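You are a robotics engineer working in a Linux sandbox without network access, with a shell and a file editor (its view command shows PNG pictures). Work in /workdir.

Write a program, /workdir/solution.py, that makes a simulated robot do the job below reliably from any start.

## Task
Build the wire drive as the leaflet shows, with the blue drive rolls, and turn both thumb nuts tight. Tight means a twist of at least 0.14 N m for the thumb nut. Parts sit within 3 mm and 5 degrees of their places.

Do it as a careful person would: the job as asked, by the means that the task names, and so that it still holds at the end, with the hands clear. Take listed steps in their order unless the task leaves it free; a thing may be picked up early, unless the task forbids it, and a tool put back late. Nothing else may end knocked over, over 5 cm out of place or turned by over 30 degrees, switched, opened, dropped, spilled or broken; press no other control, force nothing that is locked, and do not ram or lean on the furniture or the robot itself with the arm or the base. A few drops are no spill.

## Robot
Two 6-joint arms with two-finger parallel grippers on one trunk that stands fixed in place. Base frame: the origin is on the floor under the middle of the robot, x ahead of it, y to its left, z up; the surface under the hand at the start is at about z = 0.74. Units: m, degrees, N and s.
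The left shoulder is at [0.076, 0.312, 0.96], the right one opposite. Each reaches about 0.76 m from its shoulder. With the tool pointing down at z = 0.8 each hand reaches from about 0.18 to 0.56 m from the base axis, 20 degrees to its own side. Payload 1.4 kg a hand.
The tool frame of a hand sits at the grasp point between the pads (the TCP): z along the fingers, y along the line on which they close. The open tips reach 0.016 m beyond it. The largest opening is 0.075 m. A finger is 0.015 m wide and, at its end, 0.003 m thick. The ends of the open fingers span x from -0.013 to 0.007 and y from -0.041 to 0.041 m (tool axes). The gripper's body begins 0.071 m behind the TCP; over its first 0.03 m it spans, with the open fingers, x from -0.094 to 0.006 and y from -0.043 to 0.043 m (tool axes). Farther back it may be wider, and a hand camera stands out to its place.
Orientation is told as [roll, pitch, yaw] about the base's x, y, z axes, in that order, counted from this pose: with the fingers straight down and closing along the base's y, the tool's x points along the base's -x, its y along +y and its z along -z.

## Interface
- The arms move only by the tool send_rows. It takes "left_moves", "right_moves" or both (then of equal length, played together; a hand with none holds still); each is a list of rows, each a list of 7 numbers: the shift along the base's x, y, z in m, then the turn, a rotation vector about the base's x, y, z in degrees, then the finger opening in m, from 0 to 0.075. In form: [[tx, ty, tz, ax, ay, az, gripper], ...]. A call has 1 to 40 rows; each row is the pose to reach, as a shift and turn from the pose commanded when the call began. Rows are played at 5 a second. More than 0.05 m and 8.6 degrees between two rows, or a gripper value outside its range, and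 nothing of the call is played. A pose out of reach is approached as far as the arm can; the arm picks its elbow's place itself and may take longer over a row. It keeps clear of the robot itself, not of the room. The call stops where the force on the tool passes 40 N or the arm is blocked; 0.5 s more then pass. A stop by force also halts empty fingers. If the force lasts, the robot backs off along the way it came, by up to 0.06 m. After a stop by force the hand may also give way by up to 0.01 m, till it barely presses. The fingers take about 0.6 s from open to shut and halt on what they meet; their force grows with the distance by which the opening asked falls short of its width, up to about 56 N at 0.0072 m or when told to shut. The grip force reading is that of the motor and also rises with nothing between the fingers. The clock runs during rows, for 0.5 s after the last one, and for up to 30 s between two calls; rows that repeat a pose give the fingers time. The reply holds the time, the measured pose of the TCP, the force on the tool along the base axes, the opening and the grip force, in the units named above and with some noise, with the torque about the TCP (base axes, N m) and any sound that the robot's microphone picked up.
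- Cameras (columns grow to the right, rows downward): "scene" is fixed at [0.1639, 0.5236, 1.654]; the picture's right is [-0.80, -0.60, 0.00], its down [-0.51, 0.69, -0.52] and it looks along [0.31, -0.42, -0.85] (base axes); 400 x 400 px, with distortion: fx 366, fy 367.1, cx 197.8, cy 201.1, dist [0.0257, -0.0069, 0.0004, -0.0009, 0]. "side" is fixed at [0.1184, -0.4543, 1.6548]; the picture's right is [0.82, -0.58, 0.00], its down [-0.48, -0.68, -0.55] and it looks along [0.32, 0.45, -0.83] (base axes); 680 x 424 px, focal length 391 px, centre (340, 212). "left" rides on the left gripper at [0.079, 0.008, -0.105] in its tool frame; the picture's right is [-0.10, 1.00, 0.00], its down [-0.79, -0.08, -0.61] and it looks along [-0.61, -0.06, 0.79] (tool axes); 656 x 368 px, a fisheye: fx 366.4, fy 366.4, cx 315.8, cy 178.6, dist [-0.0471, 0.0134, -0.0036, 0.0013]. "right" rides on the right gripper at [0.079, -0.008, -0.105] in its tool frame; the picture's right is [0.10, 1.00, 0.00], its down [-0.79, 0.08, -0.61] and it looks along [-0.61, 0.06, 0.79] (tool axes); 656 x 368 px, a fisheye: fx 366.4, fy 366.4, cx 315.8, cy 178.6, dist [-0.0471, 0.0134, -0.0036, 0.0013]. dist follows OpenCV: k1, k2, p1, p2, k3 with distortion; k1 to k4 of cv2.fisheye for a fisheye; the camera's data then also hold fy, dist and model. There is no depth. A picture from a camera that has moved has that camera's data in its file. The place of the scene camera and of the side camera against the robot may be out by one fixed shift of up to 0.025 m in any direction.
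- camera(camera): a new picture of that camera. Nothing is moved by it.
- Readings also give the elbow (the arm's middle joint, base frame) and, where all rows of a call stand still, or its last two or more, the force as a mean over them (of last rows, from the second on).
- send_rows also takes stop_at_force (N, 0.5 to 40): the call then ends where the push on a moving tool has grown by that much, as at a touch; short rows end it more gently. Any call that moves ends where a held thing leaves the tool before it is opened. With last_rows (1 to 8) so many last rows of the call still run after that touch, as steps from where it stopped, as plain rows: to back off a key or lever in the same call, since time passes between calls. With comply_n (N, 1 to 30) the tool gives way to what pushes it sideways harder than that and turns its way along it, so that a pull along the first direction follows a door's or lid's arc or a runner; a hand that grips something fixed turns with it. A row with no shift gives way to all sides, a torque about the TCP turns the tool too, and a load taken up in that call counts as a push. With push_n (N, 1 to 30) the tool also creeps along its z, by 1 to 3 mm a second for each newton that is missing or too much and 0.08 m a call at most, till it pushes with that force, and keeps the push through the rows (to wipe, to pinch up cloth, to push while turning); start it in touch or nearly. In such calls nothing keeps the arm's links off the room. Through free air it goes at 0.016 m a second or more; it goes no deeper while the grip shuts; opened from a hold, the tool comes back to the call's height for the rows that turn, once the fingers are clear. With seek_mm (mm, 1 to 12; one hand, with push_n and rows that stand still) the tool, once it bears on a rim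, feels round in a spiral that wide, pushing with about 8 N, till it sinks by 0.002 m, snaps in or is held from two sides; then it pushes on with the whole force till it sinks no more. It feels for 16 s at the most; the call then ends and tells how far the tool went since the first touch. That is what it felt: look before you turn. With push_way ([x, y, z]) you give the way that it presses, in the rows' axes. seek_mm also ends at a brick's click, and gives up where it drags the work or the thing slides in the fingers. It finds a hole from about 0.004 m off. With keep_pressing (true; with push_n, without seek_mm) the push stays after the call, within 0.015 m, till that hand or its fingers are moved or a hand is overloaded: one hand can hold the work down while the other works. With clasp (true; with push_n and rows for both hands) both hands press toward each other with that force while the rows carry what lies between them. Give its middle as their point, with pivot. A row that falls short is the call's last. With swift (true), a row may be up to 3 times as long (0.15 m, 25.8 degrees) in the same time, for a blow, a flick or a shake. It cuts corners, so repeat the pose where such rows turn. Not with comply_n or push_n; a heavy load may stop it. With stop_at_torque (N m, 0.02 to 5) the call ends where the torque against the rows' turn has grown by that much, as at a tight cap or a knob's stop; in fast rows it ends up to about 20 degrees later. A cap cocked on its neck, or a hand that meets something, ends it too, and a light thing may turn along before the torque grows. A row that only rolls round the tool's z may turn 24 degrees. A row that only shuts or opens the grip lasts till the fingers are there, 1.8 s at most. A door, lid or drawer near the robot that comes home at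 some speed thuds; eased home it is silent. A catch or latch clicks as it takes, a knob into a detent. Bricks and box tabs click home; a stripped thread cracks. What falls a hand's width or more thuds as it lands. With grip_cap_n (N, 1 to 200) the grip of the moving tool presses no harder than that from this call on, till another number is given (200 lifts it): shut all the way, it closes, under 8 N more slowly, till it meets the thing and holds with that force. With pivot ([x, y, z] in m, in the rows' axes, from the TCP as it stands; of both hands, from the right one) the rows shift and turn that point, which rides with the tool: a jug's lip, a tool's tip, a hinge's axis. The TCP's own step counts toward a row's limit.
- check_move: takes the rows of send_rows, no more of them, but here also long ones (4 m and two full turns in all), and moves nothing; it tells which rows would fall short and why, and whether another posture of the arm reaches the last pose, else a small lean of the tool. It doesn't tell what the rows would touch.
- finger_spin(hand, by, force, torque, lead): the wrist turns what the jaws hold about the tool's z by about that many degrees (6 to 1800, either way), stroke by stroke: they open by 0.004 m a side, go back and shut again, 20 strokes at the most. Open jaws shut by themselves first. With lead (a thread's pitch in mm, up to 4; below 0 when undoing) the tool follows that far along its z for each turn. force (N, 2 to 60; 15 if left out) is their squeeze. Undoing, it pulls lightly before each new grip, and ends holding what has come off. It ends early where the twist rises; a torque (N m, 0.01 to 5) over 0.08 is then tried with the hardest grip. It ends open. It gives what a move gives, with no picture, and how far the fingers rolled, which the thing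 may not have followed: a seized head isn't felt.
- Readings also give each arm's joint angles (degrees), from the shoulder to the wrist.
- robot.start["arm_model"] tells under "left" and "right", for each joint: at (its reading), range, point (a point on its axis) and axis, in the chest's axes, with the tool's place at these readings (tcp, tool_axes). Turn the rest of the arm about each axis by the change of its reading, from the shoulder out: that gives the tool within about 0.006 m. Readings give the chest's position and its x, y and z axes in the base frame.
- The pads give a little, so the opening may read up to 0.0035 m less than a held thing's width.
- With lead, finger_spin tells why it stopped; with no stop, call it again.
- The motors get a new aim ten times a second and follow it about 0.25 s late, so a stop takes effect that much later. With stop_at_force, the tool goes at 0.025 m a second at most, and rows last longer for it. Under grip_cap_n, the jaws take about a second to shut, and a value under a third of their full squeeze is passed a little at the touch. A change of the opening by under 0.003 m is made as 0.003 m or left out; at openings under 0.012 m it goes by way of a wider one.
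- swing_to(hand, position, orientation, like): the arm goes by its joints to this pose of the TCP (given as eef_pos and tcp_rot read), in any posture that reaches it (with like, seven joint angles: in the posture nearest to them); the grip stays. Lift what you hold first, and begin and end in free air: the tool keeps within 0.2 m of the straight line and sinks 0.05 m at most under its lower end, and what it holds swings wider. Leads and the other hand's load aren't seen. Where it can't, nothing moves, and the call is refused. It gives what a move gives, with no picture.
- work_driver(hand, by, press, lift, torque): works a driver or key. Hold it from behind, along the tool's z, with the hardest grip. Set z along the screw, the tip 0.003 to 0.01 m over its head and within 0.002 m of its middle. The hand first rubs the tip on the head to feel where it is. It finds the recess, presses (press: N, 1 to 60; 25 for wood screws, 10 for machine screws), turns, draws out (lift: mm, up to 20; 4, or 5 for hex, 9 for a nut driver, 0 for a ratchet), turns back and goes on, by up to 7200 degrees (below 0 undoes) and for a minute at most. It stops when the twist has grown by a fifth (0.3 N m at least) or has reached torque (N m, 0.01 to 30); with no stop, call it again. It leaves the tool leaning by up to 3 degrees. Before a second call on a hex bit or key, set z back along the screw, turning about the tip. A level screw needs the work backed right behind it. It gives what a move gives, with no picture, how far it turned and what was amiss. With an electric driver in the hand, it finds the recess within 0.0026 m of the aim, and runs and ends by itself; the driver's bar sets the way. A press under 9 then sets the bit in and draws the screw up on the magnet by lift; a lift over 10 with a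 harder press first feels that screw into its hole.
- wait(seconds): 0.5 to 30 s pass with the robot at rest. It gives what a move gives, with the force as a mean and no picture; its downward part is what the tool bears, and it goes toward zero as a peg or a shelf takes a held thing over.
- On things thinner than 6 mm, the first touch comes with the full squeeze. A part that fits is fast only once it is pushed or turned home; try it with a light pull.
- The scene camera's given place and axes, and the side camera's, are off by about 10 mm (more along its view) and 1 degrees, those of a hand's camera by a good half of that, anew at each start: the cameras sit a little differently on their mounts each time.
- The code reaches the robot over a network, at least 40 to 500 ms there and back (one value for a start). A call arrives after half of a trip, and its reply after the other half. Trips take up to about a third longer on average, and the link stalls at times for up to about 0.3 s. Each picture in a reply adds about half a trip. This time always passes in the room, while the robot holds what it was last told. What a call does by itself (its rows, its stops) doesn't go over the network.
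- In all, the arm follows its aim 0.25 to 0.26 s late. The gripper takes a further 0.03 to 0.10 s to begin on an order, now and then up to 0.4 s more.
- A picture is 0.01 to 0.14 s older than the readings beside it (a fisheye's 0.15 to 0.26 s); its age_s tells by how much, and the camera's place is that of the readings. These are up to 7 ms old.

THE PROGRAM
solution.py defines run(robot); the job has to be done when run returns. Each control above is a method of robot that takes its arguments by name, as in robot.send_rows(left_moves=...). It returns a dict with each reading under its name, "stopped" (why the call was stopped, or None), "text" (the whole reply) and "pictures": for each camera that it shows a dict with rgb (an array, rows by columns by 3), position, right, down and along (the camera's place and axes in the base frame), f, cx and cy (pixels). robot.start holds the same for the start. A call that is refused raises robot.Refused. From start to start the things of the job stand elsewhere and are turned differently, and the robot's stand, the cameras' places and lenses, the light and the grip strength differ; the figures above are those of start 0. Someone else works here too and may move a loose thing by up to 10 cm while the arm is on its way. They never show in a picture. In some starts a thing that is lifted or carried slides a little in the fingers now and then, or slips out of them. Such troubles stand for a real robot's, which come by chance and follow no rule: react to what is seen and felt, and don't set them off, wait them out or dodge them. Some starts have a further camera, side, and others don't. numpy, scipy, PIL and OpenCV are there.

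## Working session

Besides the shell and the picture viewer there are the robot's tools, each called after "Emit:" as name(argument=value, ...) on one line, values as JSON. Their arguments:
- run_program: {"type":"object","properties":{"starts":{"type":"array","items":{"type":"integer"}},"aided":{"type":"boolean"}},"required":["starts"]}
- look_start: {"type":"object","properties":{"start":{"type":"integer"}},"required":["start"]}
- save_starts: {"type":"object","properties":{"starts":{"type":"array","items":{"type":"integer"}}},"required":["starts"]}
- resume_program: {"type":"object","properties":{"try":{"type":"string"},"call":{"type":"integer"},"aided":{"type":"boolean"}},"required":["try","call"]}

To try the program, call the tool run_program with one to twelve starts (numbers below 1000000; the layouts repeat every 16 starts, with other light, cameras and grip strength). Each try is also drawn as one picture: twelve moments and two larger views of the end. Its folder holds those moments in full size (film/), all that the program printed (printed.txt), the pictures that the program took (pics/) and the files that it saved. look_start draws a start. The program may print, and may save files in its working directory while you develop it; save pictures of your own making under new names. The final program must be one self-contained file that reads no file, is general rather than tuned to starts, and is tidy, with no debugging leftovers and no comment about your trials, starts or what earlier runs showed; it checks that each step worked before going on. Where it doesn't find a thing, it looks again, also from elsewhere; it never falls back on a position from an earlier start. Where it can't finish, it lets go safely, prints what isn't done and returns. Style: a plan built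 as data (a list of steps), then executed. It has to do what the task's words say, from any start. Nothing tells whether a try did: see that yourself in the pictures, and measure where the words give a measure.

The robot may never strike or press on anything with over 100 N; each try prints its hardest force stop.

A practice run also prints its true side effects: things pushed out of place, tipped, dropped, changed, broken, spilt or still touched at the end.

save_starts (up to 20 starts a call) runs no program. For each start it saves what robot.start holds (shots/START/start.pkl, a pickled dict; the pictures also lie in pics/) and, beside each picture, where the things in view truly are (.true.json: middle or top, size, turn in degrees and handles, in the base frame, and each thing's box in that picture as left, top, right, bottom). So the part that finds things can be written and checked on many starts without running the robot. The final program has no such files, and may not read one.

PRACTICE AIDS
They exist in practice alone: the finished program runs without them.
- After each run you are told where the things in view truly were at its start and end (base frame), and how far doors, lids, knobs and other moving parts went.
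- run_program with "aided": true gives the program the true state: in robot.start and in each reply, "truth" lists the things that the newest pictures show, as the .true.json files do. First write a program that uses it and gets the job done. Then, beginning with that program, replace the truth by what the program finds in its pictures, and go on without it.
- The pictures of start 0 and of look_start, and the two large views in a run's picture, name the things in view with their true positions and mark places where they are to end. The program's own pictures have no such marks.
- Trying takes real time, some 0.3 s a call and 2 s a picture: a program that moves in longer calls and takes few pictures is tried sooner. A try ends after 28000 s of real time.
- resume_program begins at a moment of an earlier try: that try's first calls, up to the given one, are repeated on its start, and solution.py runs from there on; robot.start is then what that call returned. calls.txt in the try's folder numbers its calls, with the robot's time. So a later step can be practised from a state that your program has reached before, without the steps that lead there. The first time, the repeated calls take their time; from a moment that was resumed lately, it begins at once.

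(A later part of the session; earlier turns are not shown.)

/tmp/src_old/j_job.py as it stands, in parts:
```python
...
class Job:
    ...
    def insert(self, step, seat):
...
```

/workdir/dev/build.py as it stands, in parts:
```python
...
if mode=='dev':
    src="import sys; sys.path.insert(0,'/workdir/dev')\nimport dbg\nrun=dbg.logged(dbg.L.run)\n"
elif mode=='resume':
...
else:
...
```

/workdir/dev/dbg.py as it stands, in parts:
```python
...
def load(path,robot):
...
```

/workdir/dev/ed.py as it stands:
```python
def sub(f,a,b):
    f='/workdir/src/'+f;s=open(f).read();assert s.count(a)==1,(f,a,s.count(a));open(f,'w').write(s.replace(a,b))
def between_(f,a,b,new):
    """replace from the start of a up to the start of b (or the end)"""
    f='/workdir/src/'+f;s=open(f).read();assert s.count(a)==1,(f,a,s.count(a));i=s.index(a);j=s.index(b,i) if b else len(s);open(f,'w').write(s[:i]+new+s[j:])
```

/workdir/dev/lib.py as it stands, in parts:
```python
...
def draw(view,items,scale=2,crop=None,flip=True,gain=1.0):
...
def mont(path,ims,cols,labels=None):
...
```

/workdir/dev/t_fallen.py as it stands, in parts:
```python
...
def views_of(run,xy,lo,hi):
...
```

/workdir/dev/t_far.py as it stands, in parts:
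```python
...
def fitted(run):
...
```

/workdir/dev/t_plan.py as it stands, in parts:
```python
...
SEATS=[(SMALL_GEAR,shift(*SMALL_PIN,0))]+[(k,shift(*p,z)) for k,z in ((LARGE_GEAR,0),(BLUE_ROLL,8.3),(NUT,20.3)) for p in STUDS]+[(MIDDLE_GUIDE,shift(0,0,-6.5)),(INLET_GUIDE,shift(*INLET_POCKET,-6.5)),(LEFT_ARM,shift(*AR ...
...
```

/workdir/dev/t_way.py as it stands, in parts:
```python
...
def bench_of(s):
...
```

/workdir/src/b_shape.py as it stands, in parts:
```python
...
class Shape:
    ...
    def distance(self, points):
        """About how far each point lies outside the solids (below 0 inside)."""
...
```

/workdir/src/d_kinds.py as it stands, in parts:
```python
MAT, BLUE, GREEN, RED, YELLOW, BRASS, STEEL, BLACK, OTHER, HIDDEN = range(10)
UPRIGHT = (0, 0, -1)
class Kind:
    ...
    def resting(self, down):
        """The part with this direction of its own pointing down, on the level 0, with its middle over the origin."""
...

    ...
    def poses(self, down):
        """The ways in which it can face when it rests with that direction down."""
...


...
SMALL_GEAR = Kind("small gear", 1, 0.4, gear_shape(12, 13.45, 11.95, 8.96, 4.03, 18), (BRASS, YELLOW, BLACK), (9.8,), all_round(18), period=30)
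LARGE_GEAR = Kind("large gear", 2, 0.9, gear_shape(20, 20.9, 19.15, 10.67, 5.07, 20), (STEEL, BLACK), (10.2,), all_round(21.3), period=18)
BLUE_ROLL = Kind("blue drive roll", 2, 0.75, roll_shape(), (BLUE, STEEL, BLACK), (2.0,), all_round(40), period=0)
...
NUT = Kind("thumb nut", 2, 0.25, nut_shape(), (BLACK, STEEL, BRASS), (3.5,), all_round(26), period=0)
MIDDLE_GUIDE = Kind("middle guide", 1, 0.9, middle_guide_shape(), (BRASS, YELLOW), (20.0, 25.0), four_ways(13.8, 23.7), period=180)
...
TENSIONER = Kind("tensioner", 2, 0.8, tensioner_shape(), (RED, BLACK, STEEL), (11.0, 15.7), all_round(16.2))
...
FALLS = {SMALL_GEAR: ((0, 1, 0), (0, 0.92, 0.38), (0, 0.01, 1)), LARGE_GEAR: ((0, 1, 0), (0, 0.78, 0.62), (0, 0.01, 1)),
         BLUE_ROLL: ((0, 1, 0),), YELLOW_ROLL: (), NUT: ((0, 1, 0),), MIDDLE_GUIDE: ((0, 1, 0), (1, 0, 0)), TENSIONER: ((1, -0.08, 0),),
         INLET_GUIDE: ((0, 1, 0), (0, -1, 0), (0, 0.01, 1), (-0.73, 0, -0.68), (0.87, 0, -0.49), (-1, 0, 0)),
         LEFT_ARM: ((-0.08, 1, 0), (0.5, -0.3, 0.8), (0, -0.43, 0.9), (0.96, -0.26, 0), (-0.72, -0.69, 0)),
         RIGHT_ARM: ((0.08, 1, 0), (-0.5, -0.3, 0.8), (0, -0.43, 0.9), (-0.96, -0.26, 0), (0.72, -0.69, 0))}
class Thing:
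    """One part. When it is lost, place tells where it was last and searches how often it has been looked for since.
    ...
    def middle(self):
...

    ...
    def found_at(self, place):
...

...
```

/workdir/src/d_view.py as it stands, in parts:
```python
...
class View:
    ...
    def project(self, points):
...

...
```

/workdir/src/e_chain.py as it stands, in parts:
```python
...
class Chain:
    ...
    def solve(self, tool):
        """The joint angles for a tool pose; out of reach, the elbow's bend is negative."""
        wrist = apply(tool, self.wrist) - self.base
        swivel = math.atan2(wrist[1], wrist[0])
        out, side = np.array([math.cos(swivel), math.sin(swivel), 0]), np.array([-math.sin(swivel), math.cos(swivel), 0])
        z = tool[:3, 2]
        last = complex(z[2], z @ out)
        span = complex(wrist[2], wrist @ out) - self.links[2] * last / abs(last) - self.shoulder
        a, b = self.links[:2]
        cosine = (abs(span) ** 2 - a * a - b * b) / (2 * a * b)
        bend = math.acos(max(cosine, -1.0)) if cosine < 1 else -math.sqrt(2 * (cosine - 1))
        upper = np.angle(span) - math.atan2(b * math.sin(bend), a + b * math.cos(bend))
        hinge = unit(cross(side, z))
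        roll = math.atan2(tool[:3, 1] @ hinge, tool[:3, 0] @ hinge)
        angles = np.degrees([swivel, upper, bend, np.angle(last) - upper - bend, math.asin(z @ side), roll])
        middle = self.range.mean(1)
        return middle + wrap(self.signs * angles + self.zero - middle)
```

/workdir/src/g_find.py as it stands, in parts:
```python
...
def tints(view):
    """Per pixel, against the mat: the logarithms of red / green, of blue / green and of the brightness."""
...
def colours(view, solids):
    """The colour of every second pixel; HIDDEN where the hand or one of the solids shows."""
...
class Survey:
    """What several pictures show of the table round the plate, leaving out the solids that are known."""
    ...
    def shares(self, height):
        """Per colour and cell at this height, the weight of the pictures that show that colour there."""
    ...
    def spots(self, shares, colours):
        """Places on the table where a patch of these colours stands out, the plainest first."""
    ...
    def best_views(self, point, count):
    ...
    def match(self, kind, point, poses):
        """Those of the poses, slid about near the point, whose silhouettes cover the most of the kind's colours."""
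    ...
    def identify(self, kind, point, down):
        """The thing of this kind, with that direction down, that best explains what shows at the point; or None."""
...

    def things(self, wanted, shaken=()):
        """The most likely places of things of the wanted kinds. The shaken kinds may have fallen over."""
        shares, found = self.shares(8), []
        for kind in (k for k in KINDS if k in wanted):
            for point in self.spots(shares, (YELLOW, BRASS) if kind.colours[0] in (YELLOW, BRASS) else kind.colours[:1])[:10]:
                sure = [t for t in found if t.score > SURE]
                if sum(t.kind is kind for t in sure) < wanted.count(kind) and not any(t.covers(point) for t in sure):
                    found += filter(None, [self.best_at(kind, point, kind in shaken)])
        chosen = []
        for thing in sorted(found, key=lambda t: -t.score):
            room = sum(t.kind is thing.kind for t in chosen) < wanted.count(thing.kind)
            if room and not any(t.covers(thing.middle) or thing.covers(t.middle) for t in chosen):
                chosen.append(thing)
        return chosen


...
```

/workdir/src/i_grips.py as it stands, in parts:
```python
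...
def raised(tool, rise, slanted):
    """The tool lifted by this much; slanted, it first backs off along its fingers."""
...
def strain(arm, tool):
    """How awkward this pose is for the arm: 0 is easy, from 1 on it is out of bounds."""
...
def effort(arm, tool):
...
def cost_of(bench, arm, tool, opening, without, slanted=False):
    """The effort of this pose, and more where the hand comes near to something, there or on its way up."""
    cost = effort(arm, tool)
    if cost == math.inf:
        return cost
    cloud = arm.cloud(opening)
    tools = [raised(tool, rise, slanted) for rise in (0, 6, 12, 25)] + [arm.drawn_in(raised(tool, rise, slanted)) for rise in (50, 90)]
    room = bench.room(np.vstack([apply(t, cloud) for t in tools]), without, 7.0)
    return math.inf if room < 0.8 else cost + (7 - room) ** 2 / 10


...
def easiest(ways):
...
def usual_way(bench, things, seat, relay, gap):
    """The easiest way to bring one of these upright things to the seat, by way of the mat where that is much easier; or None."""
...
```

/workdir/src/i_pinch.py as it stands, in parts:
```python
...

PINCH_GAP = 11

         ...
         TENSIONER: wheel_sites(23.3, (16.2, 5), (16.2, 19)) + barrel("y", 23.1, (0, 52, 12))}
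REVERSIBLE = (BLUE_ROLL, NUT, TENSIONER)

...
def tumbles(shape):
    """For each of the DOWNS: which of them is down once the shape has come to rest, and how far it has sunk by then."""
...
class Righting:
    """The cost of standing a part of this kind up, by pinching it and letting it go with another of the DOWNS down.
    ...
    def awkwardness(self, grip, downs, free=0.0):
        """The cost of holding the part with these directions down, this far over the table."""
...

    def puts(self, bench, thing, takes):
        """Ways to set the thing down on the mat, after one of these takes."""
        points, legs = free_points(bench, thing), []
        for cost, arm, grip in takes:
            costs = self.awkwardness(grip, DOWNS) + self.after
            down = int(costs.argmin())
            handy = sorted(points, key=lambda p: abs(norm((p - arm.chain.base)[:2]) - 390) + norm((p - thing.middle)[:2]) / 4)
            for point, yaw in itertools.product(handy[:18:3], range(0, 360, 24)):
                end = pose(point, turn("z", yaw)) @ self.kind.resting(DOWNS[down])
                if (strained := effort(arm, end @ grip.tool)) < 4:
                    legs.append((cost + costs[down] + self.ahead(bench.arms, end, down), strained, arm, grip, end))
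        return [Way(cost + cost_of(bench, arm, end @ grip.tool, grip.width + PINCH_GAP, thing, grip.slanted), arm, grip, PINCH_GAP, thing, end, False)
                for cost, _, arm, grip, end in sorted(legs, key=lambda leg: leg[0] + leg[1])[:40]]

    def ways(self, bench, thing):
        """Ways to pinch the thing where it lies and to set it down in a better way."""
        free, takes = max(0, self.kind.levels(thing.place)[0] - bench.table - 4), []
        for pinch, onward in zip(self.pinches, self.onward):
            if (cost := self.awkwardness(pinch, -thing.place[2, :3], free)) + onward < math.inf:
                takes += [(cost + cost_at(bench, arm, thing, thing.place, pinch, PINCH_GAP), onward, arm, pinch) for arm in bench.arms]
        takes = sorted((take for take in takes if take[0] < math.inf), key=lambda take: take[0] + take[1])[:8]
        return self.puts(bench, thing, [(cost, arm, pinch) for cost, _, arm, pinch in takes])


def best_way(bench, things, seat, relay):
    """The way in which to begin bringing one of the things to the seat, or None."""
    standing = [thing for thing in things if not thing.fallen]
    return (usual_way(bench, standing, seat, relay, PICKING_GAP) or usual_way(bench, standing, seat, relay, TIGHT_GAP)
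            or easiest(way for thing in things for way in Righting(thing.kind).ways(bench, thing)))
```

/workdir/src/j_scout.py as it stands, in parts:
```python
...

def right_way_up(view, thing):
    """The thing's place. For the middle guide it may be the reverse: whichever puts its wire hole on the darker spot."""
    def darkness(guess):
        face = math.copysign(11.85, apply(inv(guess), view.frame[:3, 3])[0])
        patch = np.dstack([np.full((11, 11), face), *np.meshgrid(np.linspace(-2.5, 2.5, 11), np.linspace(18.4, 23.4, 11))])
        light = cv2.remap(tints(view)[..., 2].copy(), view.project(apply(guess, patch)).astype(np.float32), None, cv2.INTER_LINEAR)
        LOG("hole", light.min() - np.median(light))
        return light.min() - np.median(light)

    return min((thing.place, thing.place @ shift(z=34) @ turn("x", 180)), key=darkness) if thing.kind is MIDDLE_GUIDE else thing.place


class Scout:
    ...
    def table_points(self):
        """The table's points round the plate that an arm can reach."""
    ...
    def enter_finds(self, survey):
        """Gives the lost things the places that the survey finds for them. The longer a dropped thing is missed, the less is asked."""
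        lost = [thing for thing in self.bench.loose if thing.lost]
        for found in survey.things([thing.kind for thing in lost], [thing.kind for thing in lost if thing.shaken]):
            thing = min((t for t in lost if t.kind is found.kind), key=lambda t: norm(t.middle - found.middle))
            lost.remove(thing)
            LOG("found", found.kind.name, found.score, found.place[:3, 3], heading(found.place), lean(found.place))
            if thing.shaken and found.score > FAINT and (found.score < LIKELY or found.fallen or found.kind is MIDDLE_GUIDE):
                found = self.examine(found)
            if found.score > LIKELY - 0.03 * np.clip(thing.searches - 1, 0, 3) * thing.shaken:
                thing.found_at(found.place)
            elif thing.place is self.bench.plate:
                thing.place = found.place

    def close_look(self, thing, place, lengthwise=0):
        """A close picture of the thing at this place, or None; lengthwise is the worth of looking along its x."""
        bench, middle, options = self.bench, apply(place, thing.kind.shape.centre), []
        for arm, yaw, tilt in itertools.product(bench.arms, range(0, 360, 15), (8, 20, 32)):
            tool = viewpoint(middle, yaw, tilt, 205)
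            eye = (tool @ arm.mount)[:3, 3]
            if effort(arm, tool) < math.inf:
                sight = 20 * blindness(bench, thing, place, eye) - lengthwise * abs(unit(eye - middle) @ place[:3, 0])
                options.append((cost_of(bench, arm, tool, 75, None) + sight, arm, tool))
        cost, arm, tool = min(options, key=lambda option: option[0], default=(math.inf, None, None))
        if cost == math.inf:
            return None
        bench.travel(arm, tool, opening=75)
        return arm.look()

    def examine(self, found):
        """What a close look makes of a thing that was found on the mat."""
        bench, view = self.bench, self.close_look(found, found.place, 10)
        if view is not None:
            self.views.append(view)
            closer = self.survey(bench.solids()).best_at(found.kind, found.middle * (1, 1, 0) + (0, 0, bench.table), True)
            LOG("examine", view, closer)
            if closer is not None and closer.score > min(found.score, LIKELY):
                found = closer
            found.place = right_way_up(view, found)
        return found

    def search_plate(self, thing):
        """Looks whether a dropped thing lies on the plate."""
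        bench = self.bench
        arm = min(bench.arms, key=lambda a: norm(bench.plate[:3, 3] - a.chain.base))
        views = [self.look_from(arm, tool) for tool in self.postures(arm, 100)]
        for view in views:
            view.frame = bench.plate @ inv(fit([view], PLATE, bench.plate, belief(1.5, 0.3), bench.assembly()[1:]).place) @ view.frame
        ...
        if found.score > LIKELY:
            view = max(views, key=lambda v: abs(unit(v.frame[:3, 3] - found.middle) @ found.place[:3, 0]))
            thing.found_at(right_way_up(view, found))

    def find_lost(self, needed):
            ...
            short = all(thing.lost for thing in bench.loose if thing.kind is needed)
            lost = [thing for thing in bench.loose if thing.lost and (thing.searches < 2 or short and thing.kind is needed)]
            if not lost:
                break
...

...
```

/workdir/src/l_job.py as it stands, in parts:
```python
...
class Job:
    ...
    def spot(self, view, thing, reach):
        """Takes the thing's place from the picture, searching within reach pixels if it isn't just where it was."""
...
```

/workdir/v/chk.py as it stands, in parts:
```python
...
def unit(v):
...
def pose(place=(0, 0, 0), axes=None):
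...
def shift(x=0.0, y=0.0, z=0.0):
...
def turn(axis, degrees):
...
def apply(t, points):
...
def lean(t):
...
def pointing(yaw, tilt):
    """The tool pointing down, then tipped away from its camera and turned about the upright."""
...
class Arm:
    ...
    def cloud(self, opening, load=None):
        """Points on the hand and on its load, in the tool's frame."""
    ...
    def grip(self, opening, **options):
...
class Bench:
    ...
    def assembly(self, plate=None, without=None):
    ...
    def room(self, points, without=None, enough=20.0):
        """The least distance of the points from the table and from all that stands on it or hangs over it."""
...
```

```bash
cd /workdir; cat > /tmp/e1.py <<'E'
import sys;sys.path.insert(0,'/workdir/dev')
from ed import *
sub('e_chain.py','else -math.sqrt(2 * (cosine - 1))','else -min(math.sqrt(2 * (cosine - 1)), 2.0)')
sub('d_kinds.py','''NUT: ((0, 1, 0),), MIDDLE_GUIDE: ((0, 1, 0), (1, 0, 0)), TENSIONER: ((1, -0.08, 0),),
''','''NUT: ((0, 1, 0),), MIDDLE_GUIDE: ((0, 1, 0), (1, 0, 0)),
         TENSIONER: ((1, -0.08, 0), (0, 1, 0)),
''')
sub('i_pinch.py','REVERSIBLE = (BLUE_ROLL, NUT, TENSIONER)','REVERSIBLE = (BLUE_ROLL, TENSIONER)')
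sub('i_pinch.py','''    def puts(self, bench, thing, takes):''','''    def puts(self, bench, thing, takes, gap=PINCH_GAP):''')
sub('i_pinch.py','''grip.width + PINCH_GAP, thing, grip.slanted), arm, grip, PINCH_GAP, thing, end, False)''','''grip.width + gap, thing, grip.slanted), arm, grip, gap, thing, end, False)''')
sub('i_pinch.py','''    def ways(self, bench, thing):''','''    def ways(self, bench, thing, gap):''')
sub('i_pinch.py','''thing.place, pinch, PINCH_GAP), onward''','''thing.place, pinch, gap), onward''')
sub('i_pinch.py','''for cost, _, arm, pinch in takes])''','''for cost, _, arm, pinch in takes], gap)''')
between_('i_pinch.py','''    standing = [thing''','''for way in Righting(thing.kind).ways(bench, thing)))''','''XXX''') if 0 else None
sub('i_pinch.py','''    standing = [thing for thing in things if not thing.fallen]
    return (usual_way(bench, standing, seat, relay, PICKING_GAP) or usual_way(bench, standing, seat, relay, TIGHT_GAP)
            or easiest(way for thing in things for way in Righting(thing.kind).ways(bench, thing)))''','''    def pinching(gap):
        return easiest(way for thing in things for way in Righting(thing.kind).ways(bench, thing, gap))

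    standing = [thing for thing in things if not thing.fallen]
    return (usual_way(bench, standing, seat, relay, PICKING_GAP) or usual_way(bench, standing, seat, relay, TIGHT_GAP)
            or pinching(PINCH_GAP) or pinching(NARROW_GAP))''')
sub('i_pinch.py','PINCH_GAP = 11','PINCH_GAP, NARROW_GAP = 11, 6')
sub('j_scout.py','''def right_way_up(view, thing):
    """The thing's place. For the middle guide it may be the reverse: whichever puts its wire hole on the darker spot."""
    def darkness(guess):
        face = math.copysign(11.85, apply(inv(guess), view.frame[:3, 3])[0])
        patch = np.dstack([np.full((11, 11), face), *np.meshgrid(np.linspace(-2.5, 2.5, 11), np.linspace(18.4, 23.4, 11))])
        light = cv2.remap(tints(view)[..., 2].copy(), view.project(apply(guess, patch)).astype(np.float32), None, cv2.INTER_LINEAR)
        LOG("hole", light.min() - np.median(light))
        return light.min() - np.median(light)

    return min((thing.place, thing.place @ shift(z=34) @ turn("x", 180)), key=darkness) if thing.kind is MIDDLE_GUIDE else thing.place
''','''def tints_at(view, points):
    return cv2.remap(tints(view), view.project(points).astype(np.float32), None, cv2.INTER_LINEAR)


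def hole_shows(view, place):
    """How much darker than the face round it the spot is where the middle guide has its wire hole."""
    face = math.copysign(11.85, apply(inv(place), view.frame[:3, 3])[0])
    patch = np.dstack([np.full((11, 11), face), *np.meshgrid(np.linspace(-2.5, 2.5, 11), np.linspace(18.4, 23.4, 11))])
    light = tints_at(view, apply(place, patch))[..., 2]
    return np.median(light) - light.min()


def cap_shows(view, place):
    """How plainly the top of a thumb nut shows its brass cap: it is redder than the rim and, facing up, brighter."""
    if apply(inv(place), view.frame[:3, 3])[2] < 7.5:
        return 0.25
    rings = [[(r * math.cos(a), r * math.sin(a), 14.8) for a in np.arange(16) * math.pi / 8] for r in (1, 2, 3, 7.5, 9, 10.5)]
    cap, rim = np.median(tints_at(view, apply(place, np.array(rings))).reshape(2, -1, 3), axis=1)
    LOG("cap", cap - rim)
    return (cap - rim) @ (1, -1, place[2, 2] ** 2)


# Parts whose outline is the same upside down: the mark that tells, and the part's axis along which it shows.
MARKS = {MIDDLE_GUIDE: (hole_shows, 0), NUT: (cap_shows, 2)}


def right_way_up(view, thing):
    """The thing's place, or the reverse if that suits its mark better."""
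    if thing.kind not in MARKS:
        return thing.place
    reverse = thing.place @ shift(z=2 * thing.kind.shape.centre[2]) @ turn("x", 180)
    return max((thing.place, reverse), key=functools.partial(MARKS[thing.kind][0], view))


def facing(thing, place, eye):
    """How squarely the eye sees the thing's mark, if it has one."""
    return abs(unit(eye - apply(place, thing.kind.shape.centre)) @ place[:3, MARKS[thing.kind][1]]) if thing.kind in MARKS else 0.0
''')
sub('j_scout.py','''found.fallen or found.kind is MIDDLE_GUIDE)''','''found.fallen or found.kind in MARKS)''')
sub('j_scout.py','''    def close_look(self, thing, place, lengthwise=0):
        """A close picture of the thing at this place, or None; lengthwise is the worth of looking along its x."""''','''    def close_look(self, thing, place):
        """A close picture of the thing at this place, or None."""''')
sub('j_scout.py','''- lengthwise * abs(unit(eye - middle) @ place[:3, 0])''','''- 10 * facing(thing, place, eye)''')
sub('j_scout.py','''self.close_look(found, found.place, 10)''','''self.close_look(found, found.place)''')
sub('j_scout.py','''key=lambda v: abs(unit(v.frame[:3, 3] - found.middle) @ found.place[:3, 0]))''','''key=lambda v: facing(found, found.place, v.frame[:3, 3]))''')
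sub('j_scout.py','''[thing.kind for thing in lost if thing.shaken]):''','''[thing.kind for thing in lost if thing.shaken], self.table_points()):''')
sub('g_find.py','''    def things(self, wanted, shaken=()):
        """The most likely places of things of the wanted kinds. The shaken kinds may have fallen over."""''','''    def things(self, wanted, shaken, area):
        """The most likely places of things of the wanted kinds, near the area's points. The shaken kinds may have fallen over."""''')
sub('g_find.py','''            for point in self.spots(shares, (YELLOW, BRASS) if kind.colours[0] in (YELLOW, BRASS) else kind.colours[:1])[:10]:
''','''            spots = self.spots(shares, (YELLOW, BRASS) if kind.colours[0] in (YELLOW, BRASS) else kind.colours[:1])
            for point in [point for point in spots if norm(area - point, axis=1).min() < 75][:10]:
''')
sub('j_scout.py','''(thing.searches < 2 or short and thing.kind is needed)]''','''thing.searches < (12 if short and thing.kind is needed else 2)]''')
E
python3 /tmp/e1.py; python3 dev/build.py dev; cat > dev/t_x1.py <<'E'
from t_way import *
import lib as L
L.LOG=lambda *a:None
print('nut centre',NUT.shape.centre,'mg',MIDDLE_GUIDE.shape.centre)
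B=bench_of(10)
for lab in ('small gear','left large gear','right large gear','left blue roll'): B.fitted[lab]=Thing(SEATS[lab].kind,SEATS[lab].place)
B.loose=[t for t in B.loose if t.kind not in(SMALL_GEAR,LARGE_GEAR,BLUE_ROLL)]
print(B.plate[:3,3])
rng=np.random.default_rng(0)
def show(w): return 'None' if w is None else '%s cost %.1f gap %d lean %.0f>%.0f'%(w.arm.side,w.cost,w.gap,lean(w.thing.place),lean(w.end))
for i in range(6):
    R=arc(unit(np.array([-0.25,0.08,-0.97])),UPRIGHT)[:3,:3];R=inv(arc(unit(np.array([0.25,-0.08,-0.97])),UPRIGHT))[:3,:3] if i%2 else R
    pl=pose(np.array([501.8,42,801.3])+rng.normal(0,1,3),R)@pose(-BLUE_ROLL.shape.centre);t=Thing(BLUE_ROLL,pl);B.loose.append(t)
    t0=time.time();print('roll',show(best_way(B,[t],B.plate@SEATS['right blue roll'].place,True)),'%.0fs'%(time.time()-t0));B.loose.remove(t)
B=bench_of(6)
for k,down,pts in ((NUT,(0,0.01,1),[(310,-10),(479,-130),(330,200)]),(TENSIONER,(0,1,0),[(378,-78),(631,3),(330,200),(600,-250)])):
    B.loose=[t for t in B.loose if t.kind is not k]
    for p in pts:
        t=Thing(k,pose((*p,740),turn('z',rng.uniform(0,360)))@k.resting(down));B.loose.append(t)
        t0=time.time();print(k.name,p,show(best_way(B,[t],B.plate,True)),'%.0fs'%(time.time()-t0));B.loose.remove(t)
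for a in B.arms:
    bad=[(x,y) for x in range(-200,1200,50) for y in range(-900,901,50) if norm(np.array([x,y])-a.chain.base[:2])>850 and any(strain(a,pose((x,y,800),pointing(yaw,tilt)))<1 for yaw in range(0,360,45) for tilt in (0,30,60))]
    print(a.side,'accepted far',bad)
E
cd dev; timeout 500 python3 t_x1.py
```

```text
nut centre [0.   0.   7.55] mg [ 0.  0. 17.]Traceback (most recent call last):
  File "/workdir/dev/t_x1.py", line 6, in <module>
    for lab in ('small gear','left large gear','right large gear','left blue roll'): B.fitted[lab]=Thing(SEATS[lab].kind,SEATS[lab].place)
                                                                                                         ~~~~~^^^^^
TypeError: list indices must be integers or slices, not str
```

```bash
cd /workdir/dev; sed -i 's/SEATS\[/L.SEATS[/g' t_x1.py; timeout 500 python3 t_x1.py
```

```text
nut centre [0.   0.   7.55] mg [ 0.  0. 17.]
[503.  50. 790.]
roll None 9s
roll None 5s
roll None 5s
roll None 5s
roll None 5s
roll None 5s
thumb nut (310, -10) left cost 12.2 gap 11 lean 179>106 6s
thumb nut (479, -130) right cost 12.3 gap 11 lean 179>108 2s
thumb nut (330, 200) left cost 11.9 gap 11 lean 179>96 2s
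tensioner (378, -78) right cost 2.9 gap 11 lean 90>180 15s
tensioner (631, 3) left cost 6.0 gap 11 lean 90>167 1s
tensioner (330, 200) left cost 4.5 gap 11 lean 90>11 2s
tensioner (600, -250) right cost 3.1 gap 11 lean 90>180 1s
left accepted far []
right accepted far []
```

```bash
cd /workdir/dev; cat > t_x2.py <<'E'
from t_way import *
import lib as L
L.LOG=lambda *a:None
B=bench_of(10)
for lab in ('small gear','left large gear','right large gear','left blue roll'): B.fitted[lab]=Thing(L.SEATS[lab].kind,L.SEATS[lab].place)
B.loose=[t for t in B.loose if t.kind not in(SMALL_GEAR,LARGE_GEAR,BLUE_ROLL)]
print(ARM_PINS,STUDS,SIDE_PINS,B.plate.round(2))
d=pickle.load(open('/workdir/runs/055_start266/stray229.pkl','rb')) if 0 else None
R=arc(unit(np.array([-0.25,0.08,-0.97])),UPRIGHT)[:3,:3]
for yaw in (0,90,180,270):
  pl=pose(np.array([501.8,42,801.3]),turn('z',yaw))@pose(axes=R)@pose(-BLUE_ROLL.shape.centre);t=Thing(BLUE_ROLL,pl);B.loose.append(t)
  print(yaw,'overlap',min(o.distance(apply(inv(w)@pl,t.kind.shape.skin)).min() for o,w in B.assembly()))
  Rg=Righting(BLUE_ROLL);res=[]
  for p,on in zip(Rg.pinches,Rg.onward):
    aw=Rg.awkwardness(p,-pl[2,:3],40)
    if aw+on<math.inf:
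      for arm in B.arms:
        if effort(arm,pl@p.tool)<math.inf:
            res.append((B.room(np.vstack([apply(raised(pl@p.tool,r,True),arm.cloud(p.width+6)) for r in (0,6,12,25)]),t,7),p.width,arm.side))
  print(len(Rg.pinches),len(res),sorted(res,reverse=True)[:4]);B.loose.remove(t)
E
timeout 300 python3 t_x2.py; cp ../runs/055_start266/s233_spot.jpg ../v/a.jpg; ls ../runs/055_start266/s229*
```

```text
((-14.0, 46.2), (14.0, 46.2)) ((-31.0, -20.2), (31.0, -20.2)) ((-69.9, 19.2), (69.9, 19.2)) [[  0.   1.   0. 503.]
 [ -1.   0.   0.  50.]
 [  0.   0.   1. 790.]
 [  0.   0.   0.   1.]]
0 overlap -3.8907656875689076
2160 478 [(np.float64(-0.9039085321202194), 40, 'left'), (np.float64(-0.9540735059485025), 40, 'left'), (np.float64(-1.060080941640021), 40, 'right'), (np.float64(-1.0637202381368749), 40, 'right')]
90 overlap -3.9288044157240405
2160 397 [(np.float64(-0.24774558894284837), 40, 'right'), (np.float64(-0.4320874808280453), 40, 'right'), (np.float64(-0.5037322026027814), 40, 'right'), (np.float64(-0.5311419342869677), 40, 'left')]
180 overlap -3.129587095054691
2160 206 [(np.float64(0.7435482664194915), 40, 'left'), (np.float64(0.4521329722395997), 40, 'left'), (np.float64(0.3936301510109388), 40, 'left'), (np.float64(-0.23496850298404462), 40, 'right')]
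270 overlap -1.4347121253289767
2160 322 [(np.float64(0.2284370178573063), 40, 'left'), (np.float64(0.07042559019722816), 40, 'left'), (np.float64(0.06699526355789232), 40, 'left'), (np.float64(-0.08832828439005051), 40, 'left')]
../runs/055_start266/s229_stray.jpg
```

View /workdir/runs/055_start266/s229_stray.jpg

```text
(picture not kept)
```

```bash
cd /workdir; cat > /tmp/e2.py <<'E'
import sys;sys.path.insert(0,'/workdir/dev')
from ed import *
sub('i_grips.py','''    """The effort of this pose, and more where the hand comes near to something, there or on its way up."""''','''    """The effort of this pose, and more where the hand comes near to something, there or on its way up. A slanted grip may graze."""''')
sub('i_grips.py','''    return math.inf if room < 0.8 else cost + (7 - room) ** 2 / 10''','''    return math.inf if room < 0.8 - 2.3 * slanted else cost + (7 - room) ** 2 / 10 + 6 * max(0, 0.8 - room)''')
sub('i_pinch.py','''    def pinching(gap):
        return easiest(way for thing in things for way in Righting(thing.kind).ways(bench, thing, gap))

''','')
sub('i_pinch.py','''or pinching(PINCH_GAP) or pinching(NARROW_GAP))''','''or easiest(way for thing in things for gap in (PINCH_GAP, NARROW_GAP) for way in Righting(thing.kind).ways(bench, thing, gap)))''')
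sub('i_pinch.py','''[(cost, arm, pinch) for cost, _, arm, pinch in takes], gap)''','''[(cost + 4 * (gap == NARROW_GAP), arm, pinch) for cost, _, arm, pinch in takes], gap)''')
sub('j_scout.py','''def right_way_up(view, thing):
    """The thing's place, or the reverse if that suits its mark better."""''','''def right_way_up(view, thing, before):
    """The thing's place, or the reverse if that better suits its mark and the way it pointed before."""''')
sub('j_scout.py','''key=functools.partial(MARKS[thing.kind][0], view))''','''key=lambda place: MARKS[thing.kind][0](view, place) + 0.2 * place[:2, 2] @ before[:2, 2])''')
sub('j_scout.py','found = self.examine(found)','found = self.examine(found, thing.place)')
sub('j_scout.py','def examine(self, found):','def examine(self, found, before):')
sub('j_scout.py','right_way_up(view, found)\n        return','right_way_up(view, found, before)\n        return')
sub('j_scout.py','thing.found_at(right_way_up(view, found))','thing.found_at(right_way_up(view, found, thing.place))')
E
python3 /tmp/e2.py; python3 dev/build.py dev; cd dev; cat > t_x3.py <<'E'
from t_fallen import *
ims=[];ls=[]
for run,k,xy,lo,hi in [('055_start267',TENSIONER,(378,-78),660,800),('055_start260',TENSIONER,(631,3),680,900)]:
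    P,vs=views_of(run,xy,lo,hi);good=[v for v in vs if not hasattr(v,'lone')] or vs[-3:]
    sol=[(PLATE,P)]+[(s.kind.shape,P@s.place) for n,s in L.SEATS.items() if 'tens' not in n]
    print(run,len(vs),len(good));S=Survey(good,P,sol)
    sp=S.spots(S.shares(8),(RED,));print([p.round() for p in sp[:5]])
    p=min(sp,key=lambda p:norm(p[:2]-xy))
    res=[t for d in (UPRIGHT,*FALLS[k]) if (t:=S.identify(k,p,d))]
    print('  ',' '.join('%.2f%s%s'%(t.score,(-t.place[2,:3]).round(1),t.middle.round()) for t in sorted(res,key=lambda t:-t.score)[:4]))
    t=max(res,key=lambda t:t.score)
    for i in S.best_views(t.middle,3): ims.append(draw(good[i],[(k.shape,t.place)],2,(110,130)));ls.append(run)
mont('/workdir/v/a.png',ims,6,ls)
E
timeout 280 python3 t_x3.py & timeout 280 python3 t_x1.py | head -8; wait
```

```text
055_start267 14 9
[array([619., -26., 740.]), array([379., -78., 740.]), array([ 427., -126.,  740.])]
   
nut centre [0.   0.   7.55] mg [ 0.  0. 17.]
[503.  50. 790.]
roll left cost 20.8 gap 11 lean 15>0 18s
roll left cost 20.1 gap 11 lean 15>0 6s
roll left cost 22.4 gap 11 lean 15>0 7s
roll left cost 21.2 gap 11 lean 15>0 6s
roll left cost 21.4 gap 11 lean 15>0 6s
roll left cost 21.6 gap 11 lean 15>0 6sTraceback (most recent call last):
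  File "/workdir/dev/t_x3.py", line 11, in <module>
    t=max(res,key=lambda t:t.score)
ValueError: max() iterable argument is empty
```

View /workdir/v/a.png

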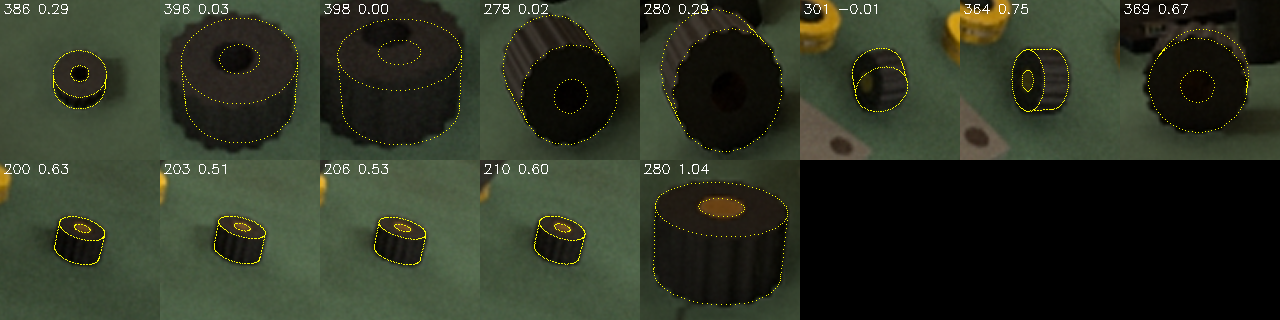

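```bash
cd /workdir/dev; cat > t_x4.py <<'E'
from t_fallen import *
print(len(L.FALLS[L.TENSIONER]),FALLS[TENSIONER])
ims=[];ls=[]
for run,k,xy,lo,hi in [('055_start267',TENSIONER,(378,-78),660,800)]:
    P,vs=views_of(run,xy,lo,hi);good=[v for v in vs if not hasattr(v,'lone')] or vs[-3:]
    sol=[(PLATE,P)]+[(s.kind.shape,P@s.place) for n,s in L.SEATS.items() if 'tens' not in n]
    S=Survey(good,P,sol);p=np.array([379,-78,740.])
    m=S.match(k,p,k.poses((0,1,0)));print([(round(a,2),round(b),c[:3,3].round()) for a,b,c in m[:4]])
    for i in S.best_views(p,3):
        ims.append(draw(good[i],[(k.shape,m[0][2])],2,(110,130)));ls.append(run)
        c=good[i].project(apply(m[0][2],k.shape.centre))/2
        pal=np.array([(0,120,0),(255,0,0),(0,255,0),(0,0,255),(0,255,255),(0,128,200),(200,200,200),(0,0,0),(255,0,255),(90,90,90)],np.uint8)
        ims.append(cv2.resize(cv2.getRectSubPix(pal[S.labels[i]],(55,65),tuple(map(float,c))),None,fx=4,fy=4,interpolation=0)[::-1,::-1]);ls.append('')
mont('/workdir/v/a.png',ims,6,ls)
E
timeout 280 python3 t_x4.py
```

```text
2 ((1, -0.08, 0), (0, 1, 0))
[(np.float64(-0.18), -323, array([367., -80., 803.])), (np.float64(-0.18), -324, array([391., -80., 803.])), (np.float64(-0.18), -324, array([367., -81., 803.])), (np.float64(-0.18), -326, array([391., -75., 803.]))]
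```

View /workdir/v/a.png

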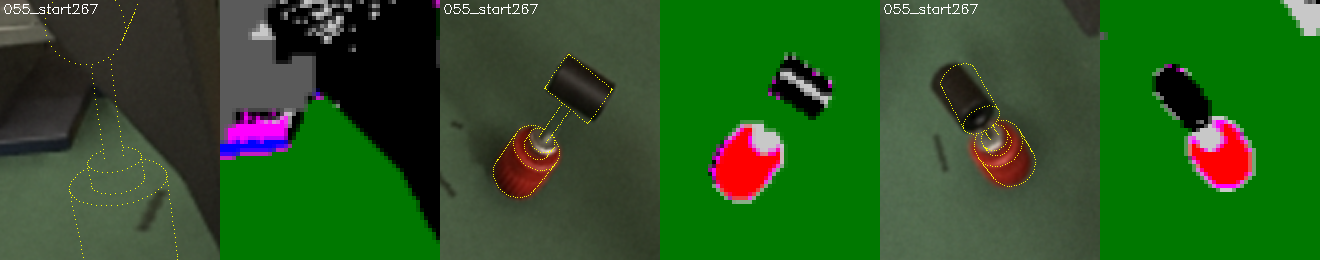

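```bash
cd /workdir/dev; rm ../v/fv_055_start267.pkl; sed -i 's/(378,-78),660,800/(378,-78),670,800/' t_x3.py; timeout 280 python3 t_x3.py
```

```text
055_start267 12 7
[array([379., -78., 740.]), array([619., -26., 740.])]
   0.58[ 0.  1. -0.][379. -78. 776.]
055_start260 39 23
[array([631.,   6., 740.]), array([615., -30., 740.]), array([511., 138., 740.]), array([ 799., -254.,  740.])]
   0.45[-0.  1.  0.][634.   6. 777.] 0.23[-0. -0. -1.][622. -15. 752.] 0.20[ 1.  -0.1 -0. ][625. -16. 751.]
```

View /workdir/v/a.png

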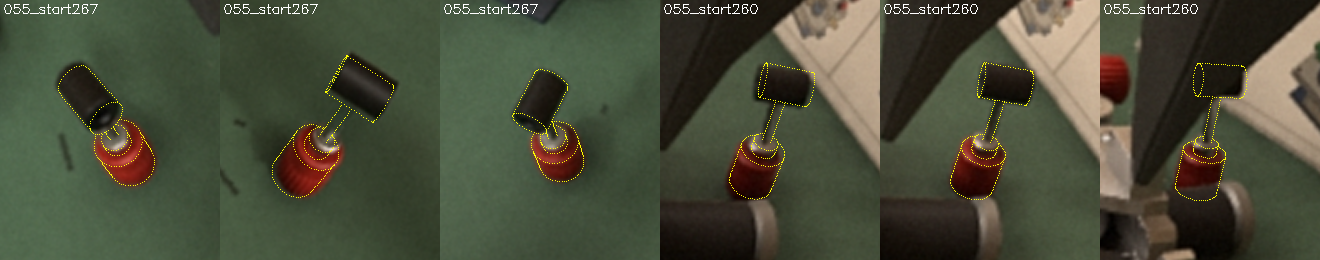

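```bash
cd /workdir/dev; cat > t_x5.py <<'E'
from t_way import *
import lib as L
for k in KINDS:
    if k is YELLOW_ROLL: continue
    rests,drops=tumbles(k.shape);cl=[]
    for r in rests:
        d=DOWNS[r].copy()
        if k.round: d=np.array([0,np.hypot(d[0],d[1]),d[2]])
        for c in cl:
            if c[0]@d>math.cos(math.radians(12)): c[1]+=1;break
        else: cl.append([d,1])
    F=[unit(np.array(f,float)) for f in (UPRIGHT,*FALLS[k])]
    print(k.name,' '.join('%s:%.0f%%(%.0f)'%(c[0].round(1),c[1]/9,min(math.degrees(math.acos(min(1,c[0]@f))) for f in F)) for c in sorted(cl,key=lambda c:-c[1]) if c[1]>4))
E
timeout 280 python3 t_x5.py
```

```text
small gear [0.  0.9 0.4]:35%(0) [0. 1. 0.]:29%(0) [ 0.  0. -1.]:24%(0) [0. 0. 1.]:12%(1)
large gear [0.  0.8 0.6]:36%(4) [ 0.  0. -1.]:33%(0) [ 0.  1. -0.]:20%(1) [0. 0. 1.]:12%(1)
blue drive roll [ 0.  0. -1.]:36%(0) [0. 0. 1.]:36%(90) [0. 1. 0.]:27%(3)
thumb nut [0. 1. 0.]:48%(2) [ 0.  0. -1.]:26%(0) [0. 0. 1.]:26%(90)
middle guide [-0.1 -1.  -0. ]:30%(90) [ 0.  1. -0.]:30%(3) [-1. -0. -0.]:14%(90) [ 1. -0.  0.]:13%(3) [ 0.  0. -1.]:7%(0) [-0.  0.  1.]:7%(90)
inlet guide [ 0.  1. -0.]:35%(3) [-0.1 -1.  -0. ]:35%(4) [-0.  0.  1.]:10%(1) [ 0.  0. -1.]:7%(0) [-0.8  0.  -0.6]:4%(3) [ 0.9 -0.  -0.5]:4%(1) [-1. -0. -0.]:3%(1) [0.7 0.  0.7]:2%(47)
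left pressure arm [ 0.  0. -1.]:30%(0) [-0.1  1.   0. ]:23%(1) [ 0.  -0.5  0.9]:20%(3) [ 0.5 -0.3  0.8]:11%(1) [ 1.  -0.3 -0.1]:9%(4) [-0.7 -0.7 -0. ]:7%(3)
right pressure arm [ 0.  0. -1.]:30%(0) [0.1 1.  0. ]:23%(3) [ 0.  -0.5  0.9]:18%(3) [-0.5 -0.3  0.8]:11%(2) [-1.  -0.2 -0. ]:8%(2) [ 0.7 -0.7  0. ]:7%(2) [-0.2 -0.4  0.9]:1%(13) [ 0.4 -0.6  0.7]:1%(24)
tensioner [-1.  -0.1 -0.1]:30%(86) [ 1. -0.  0.]:29%(4) [ 0.  0. -1.]:15%(0) [-0.  0.  1.]:15%(90) [ 0.  1. -0.]:4%(3) [0.5 0.1 0.8]:2%(59) [ 0.5  0.1 -0.8]:2%(34) [-0.5  0.1  0.9]:2%(85) [-0.5 -0.  -0.8]:1%(33)
```

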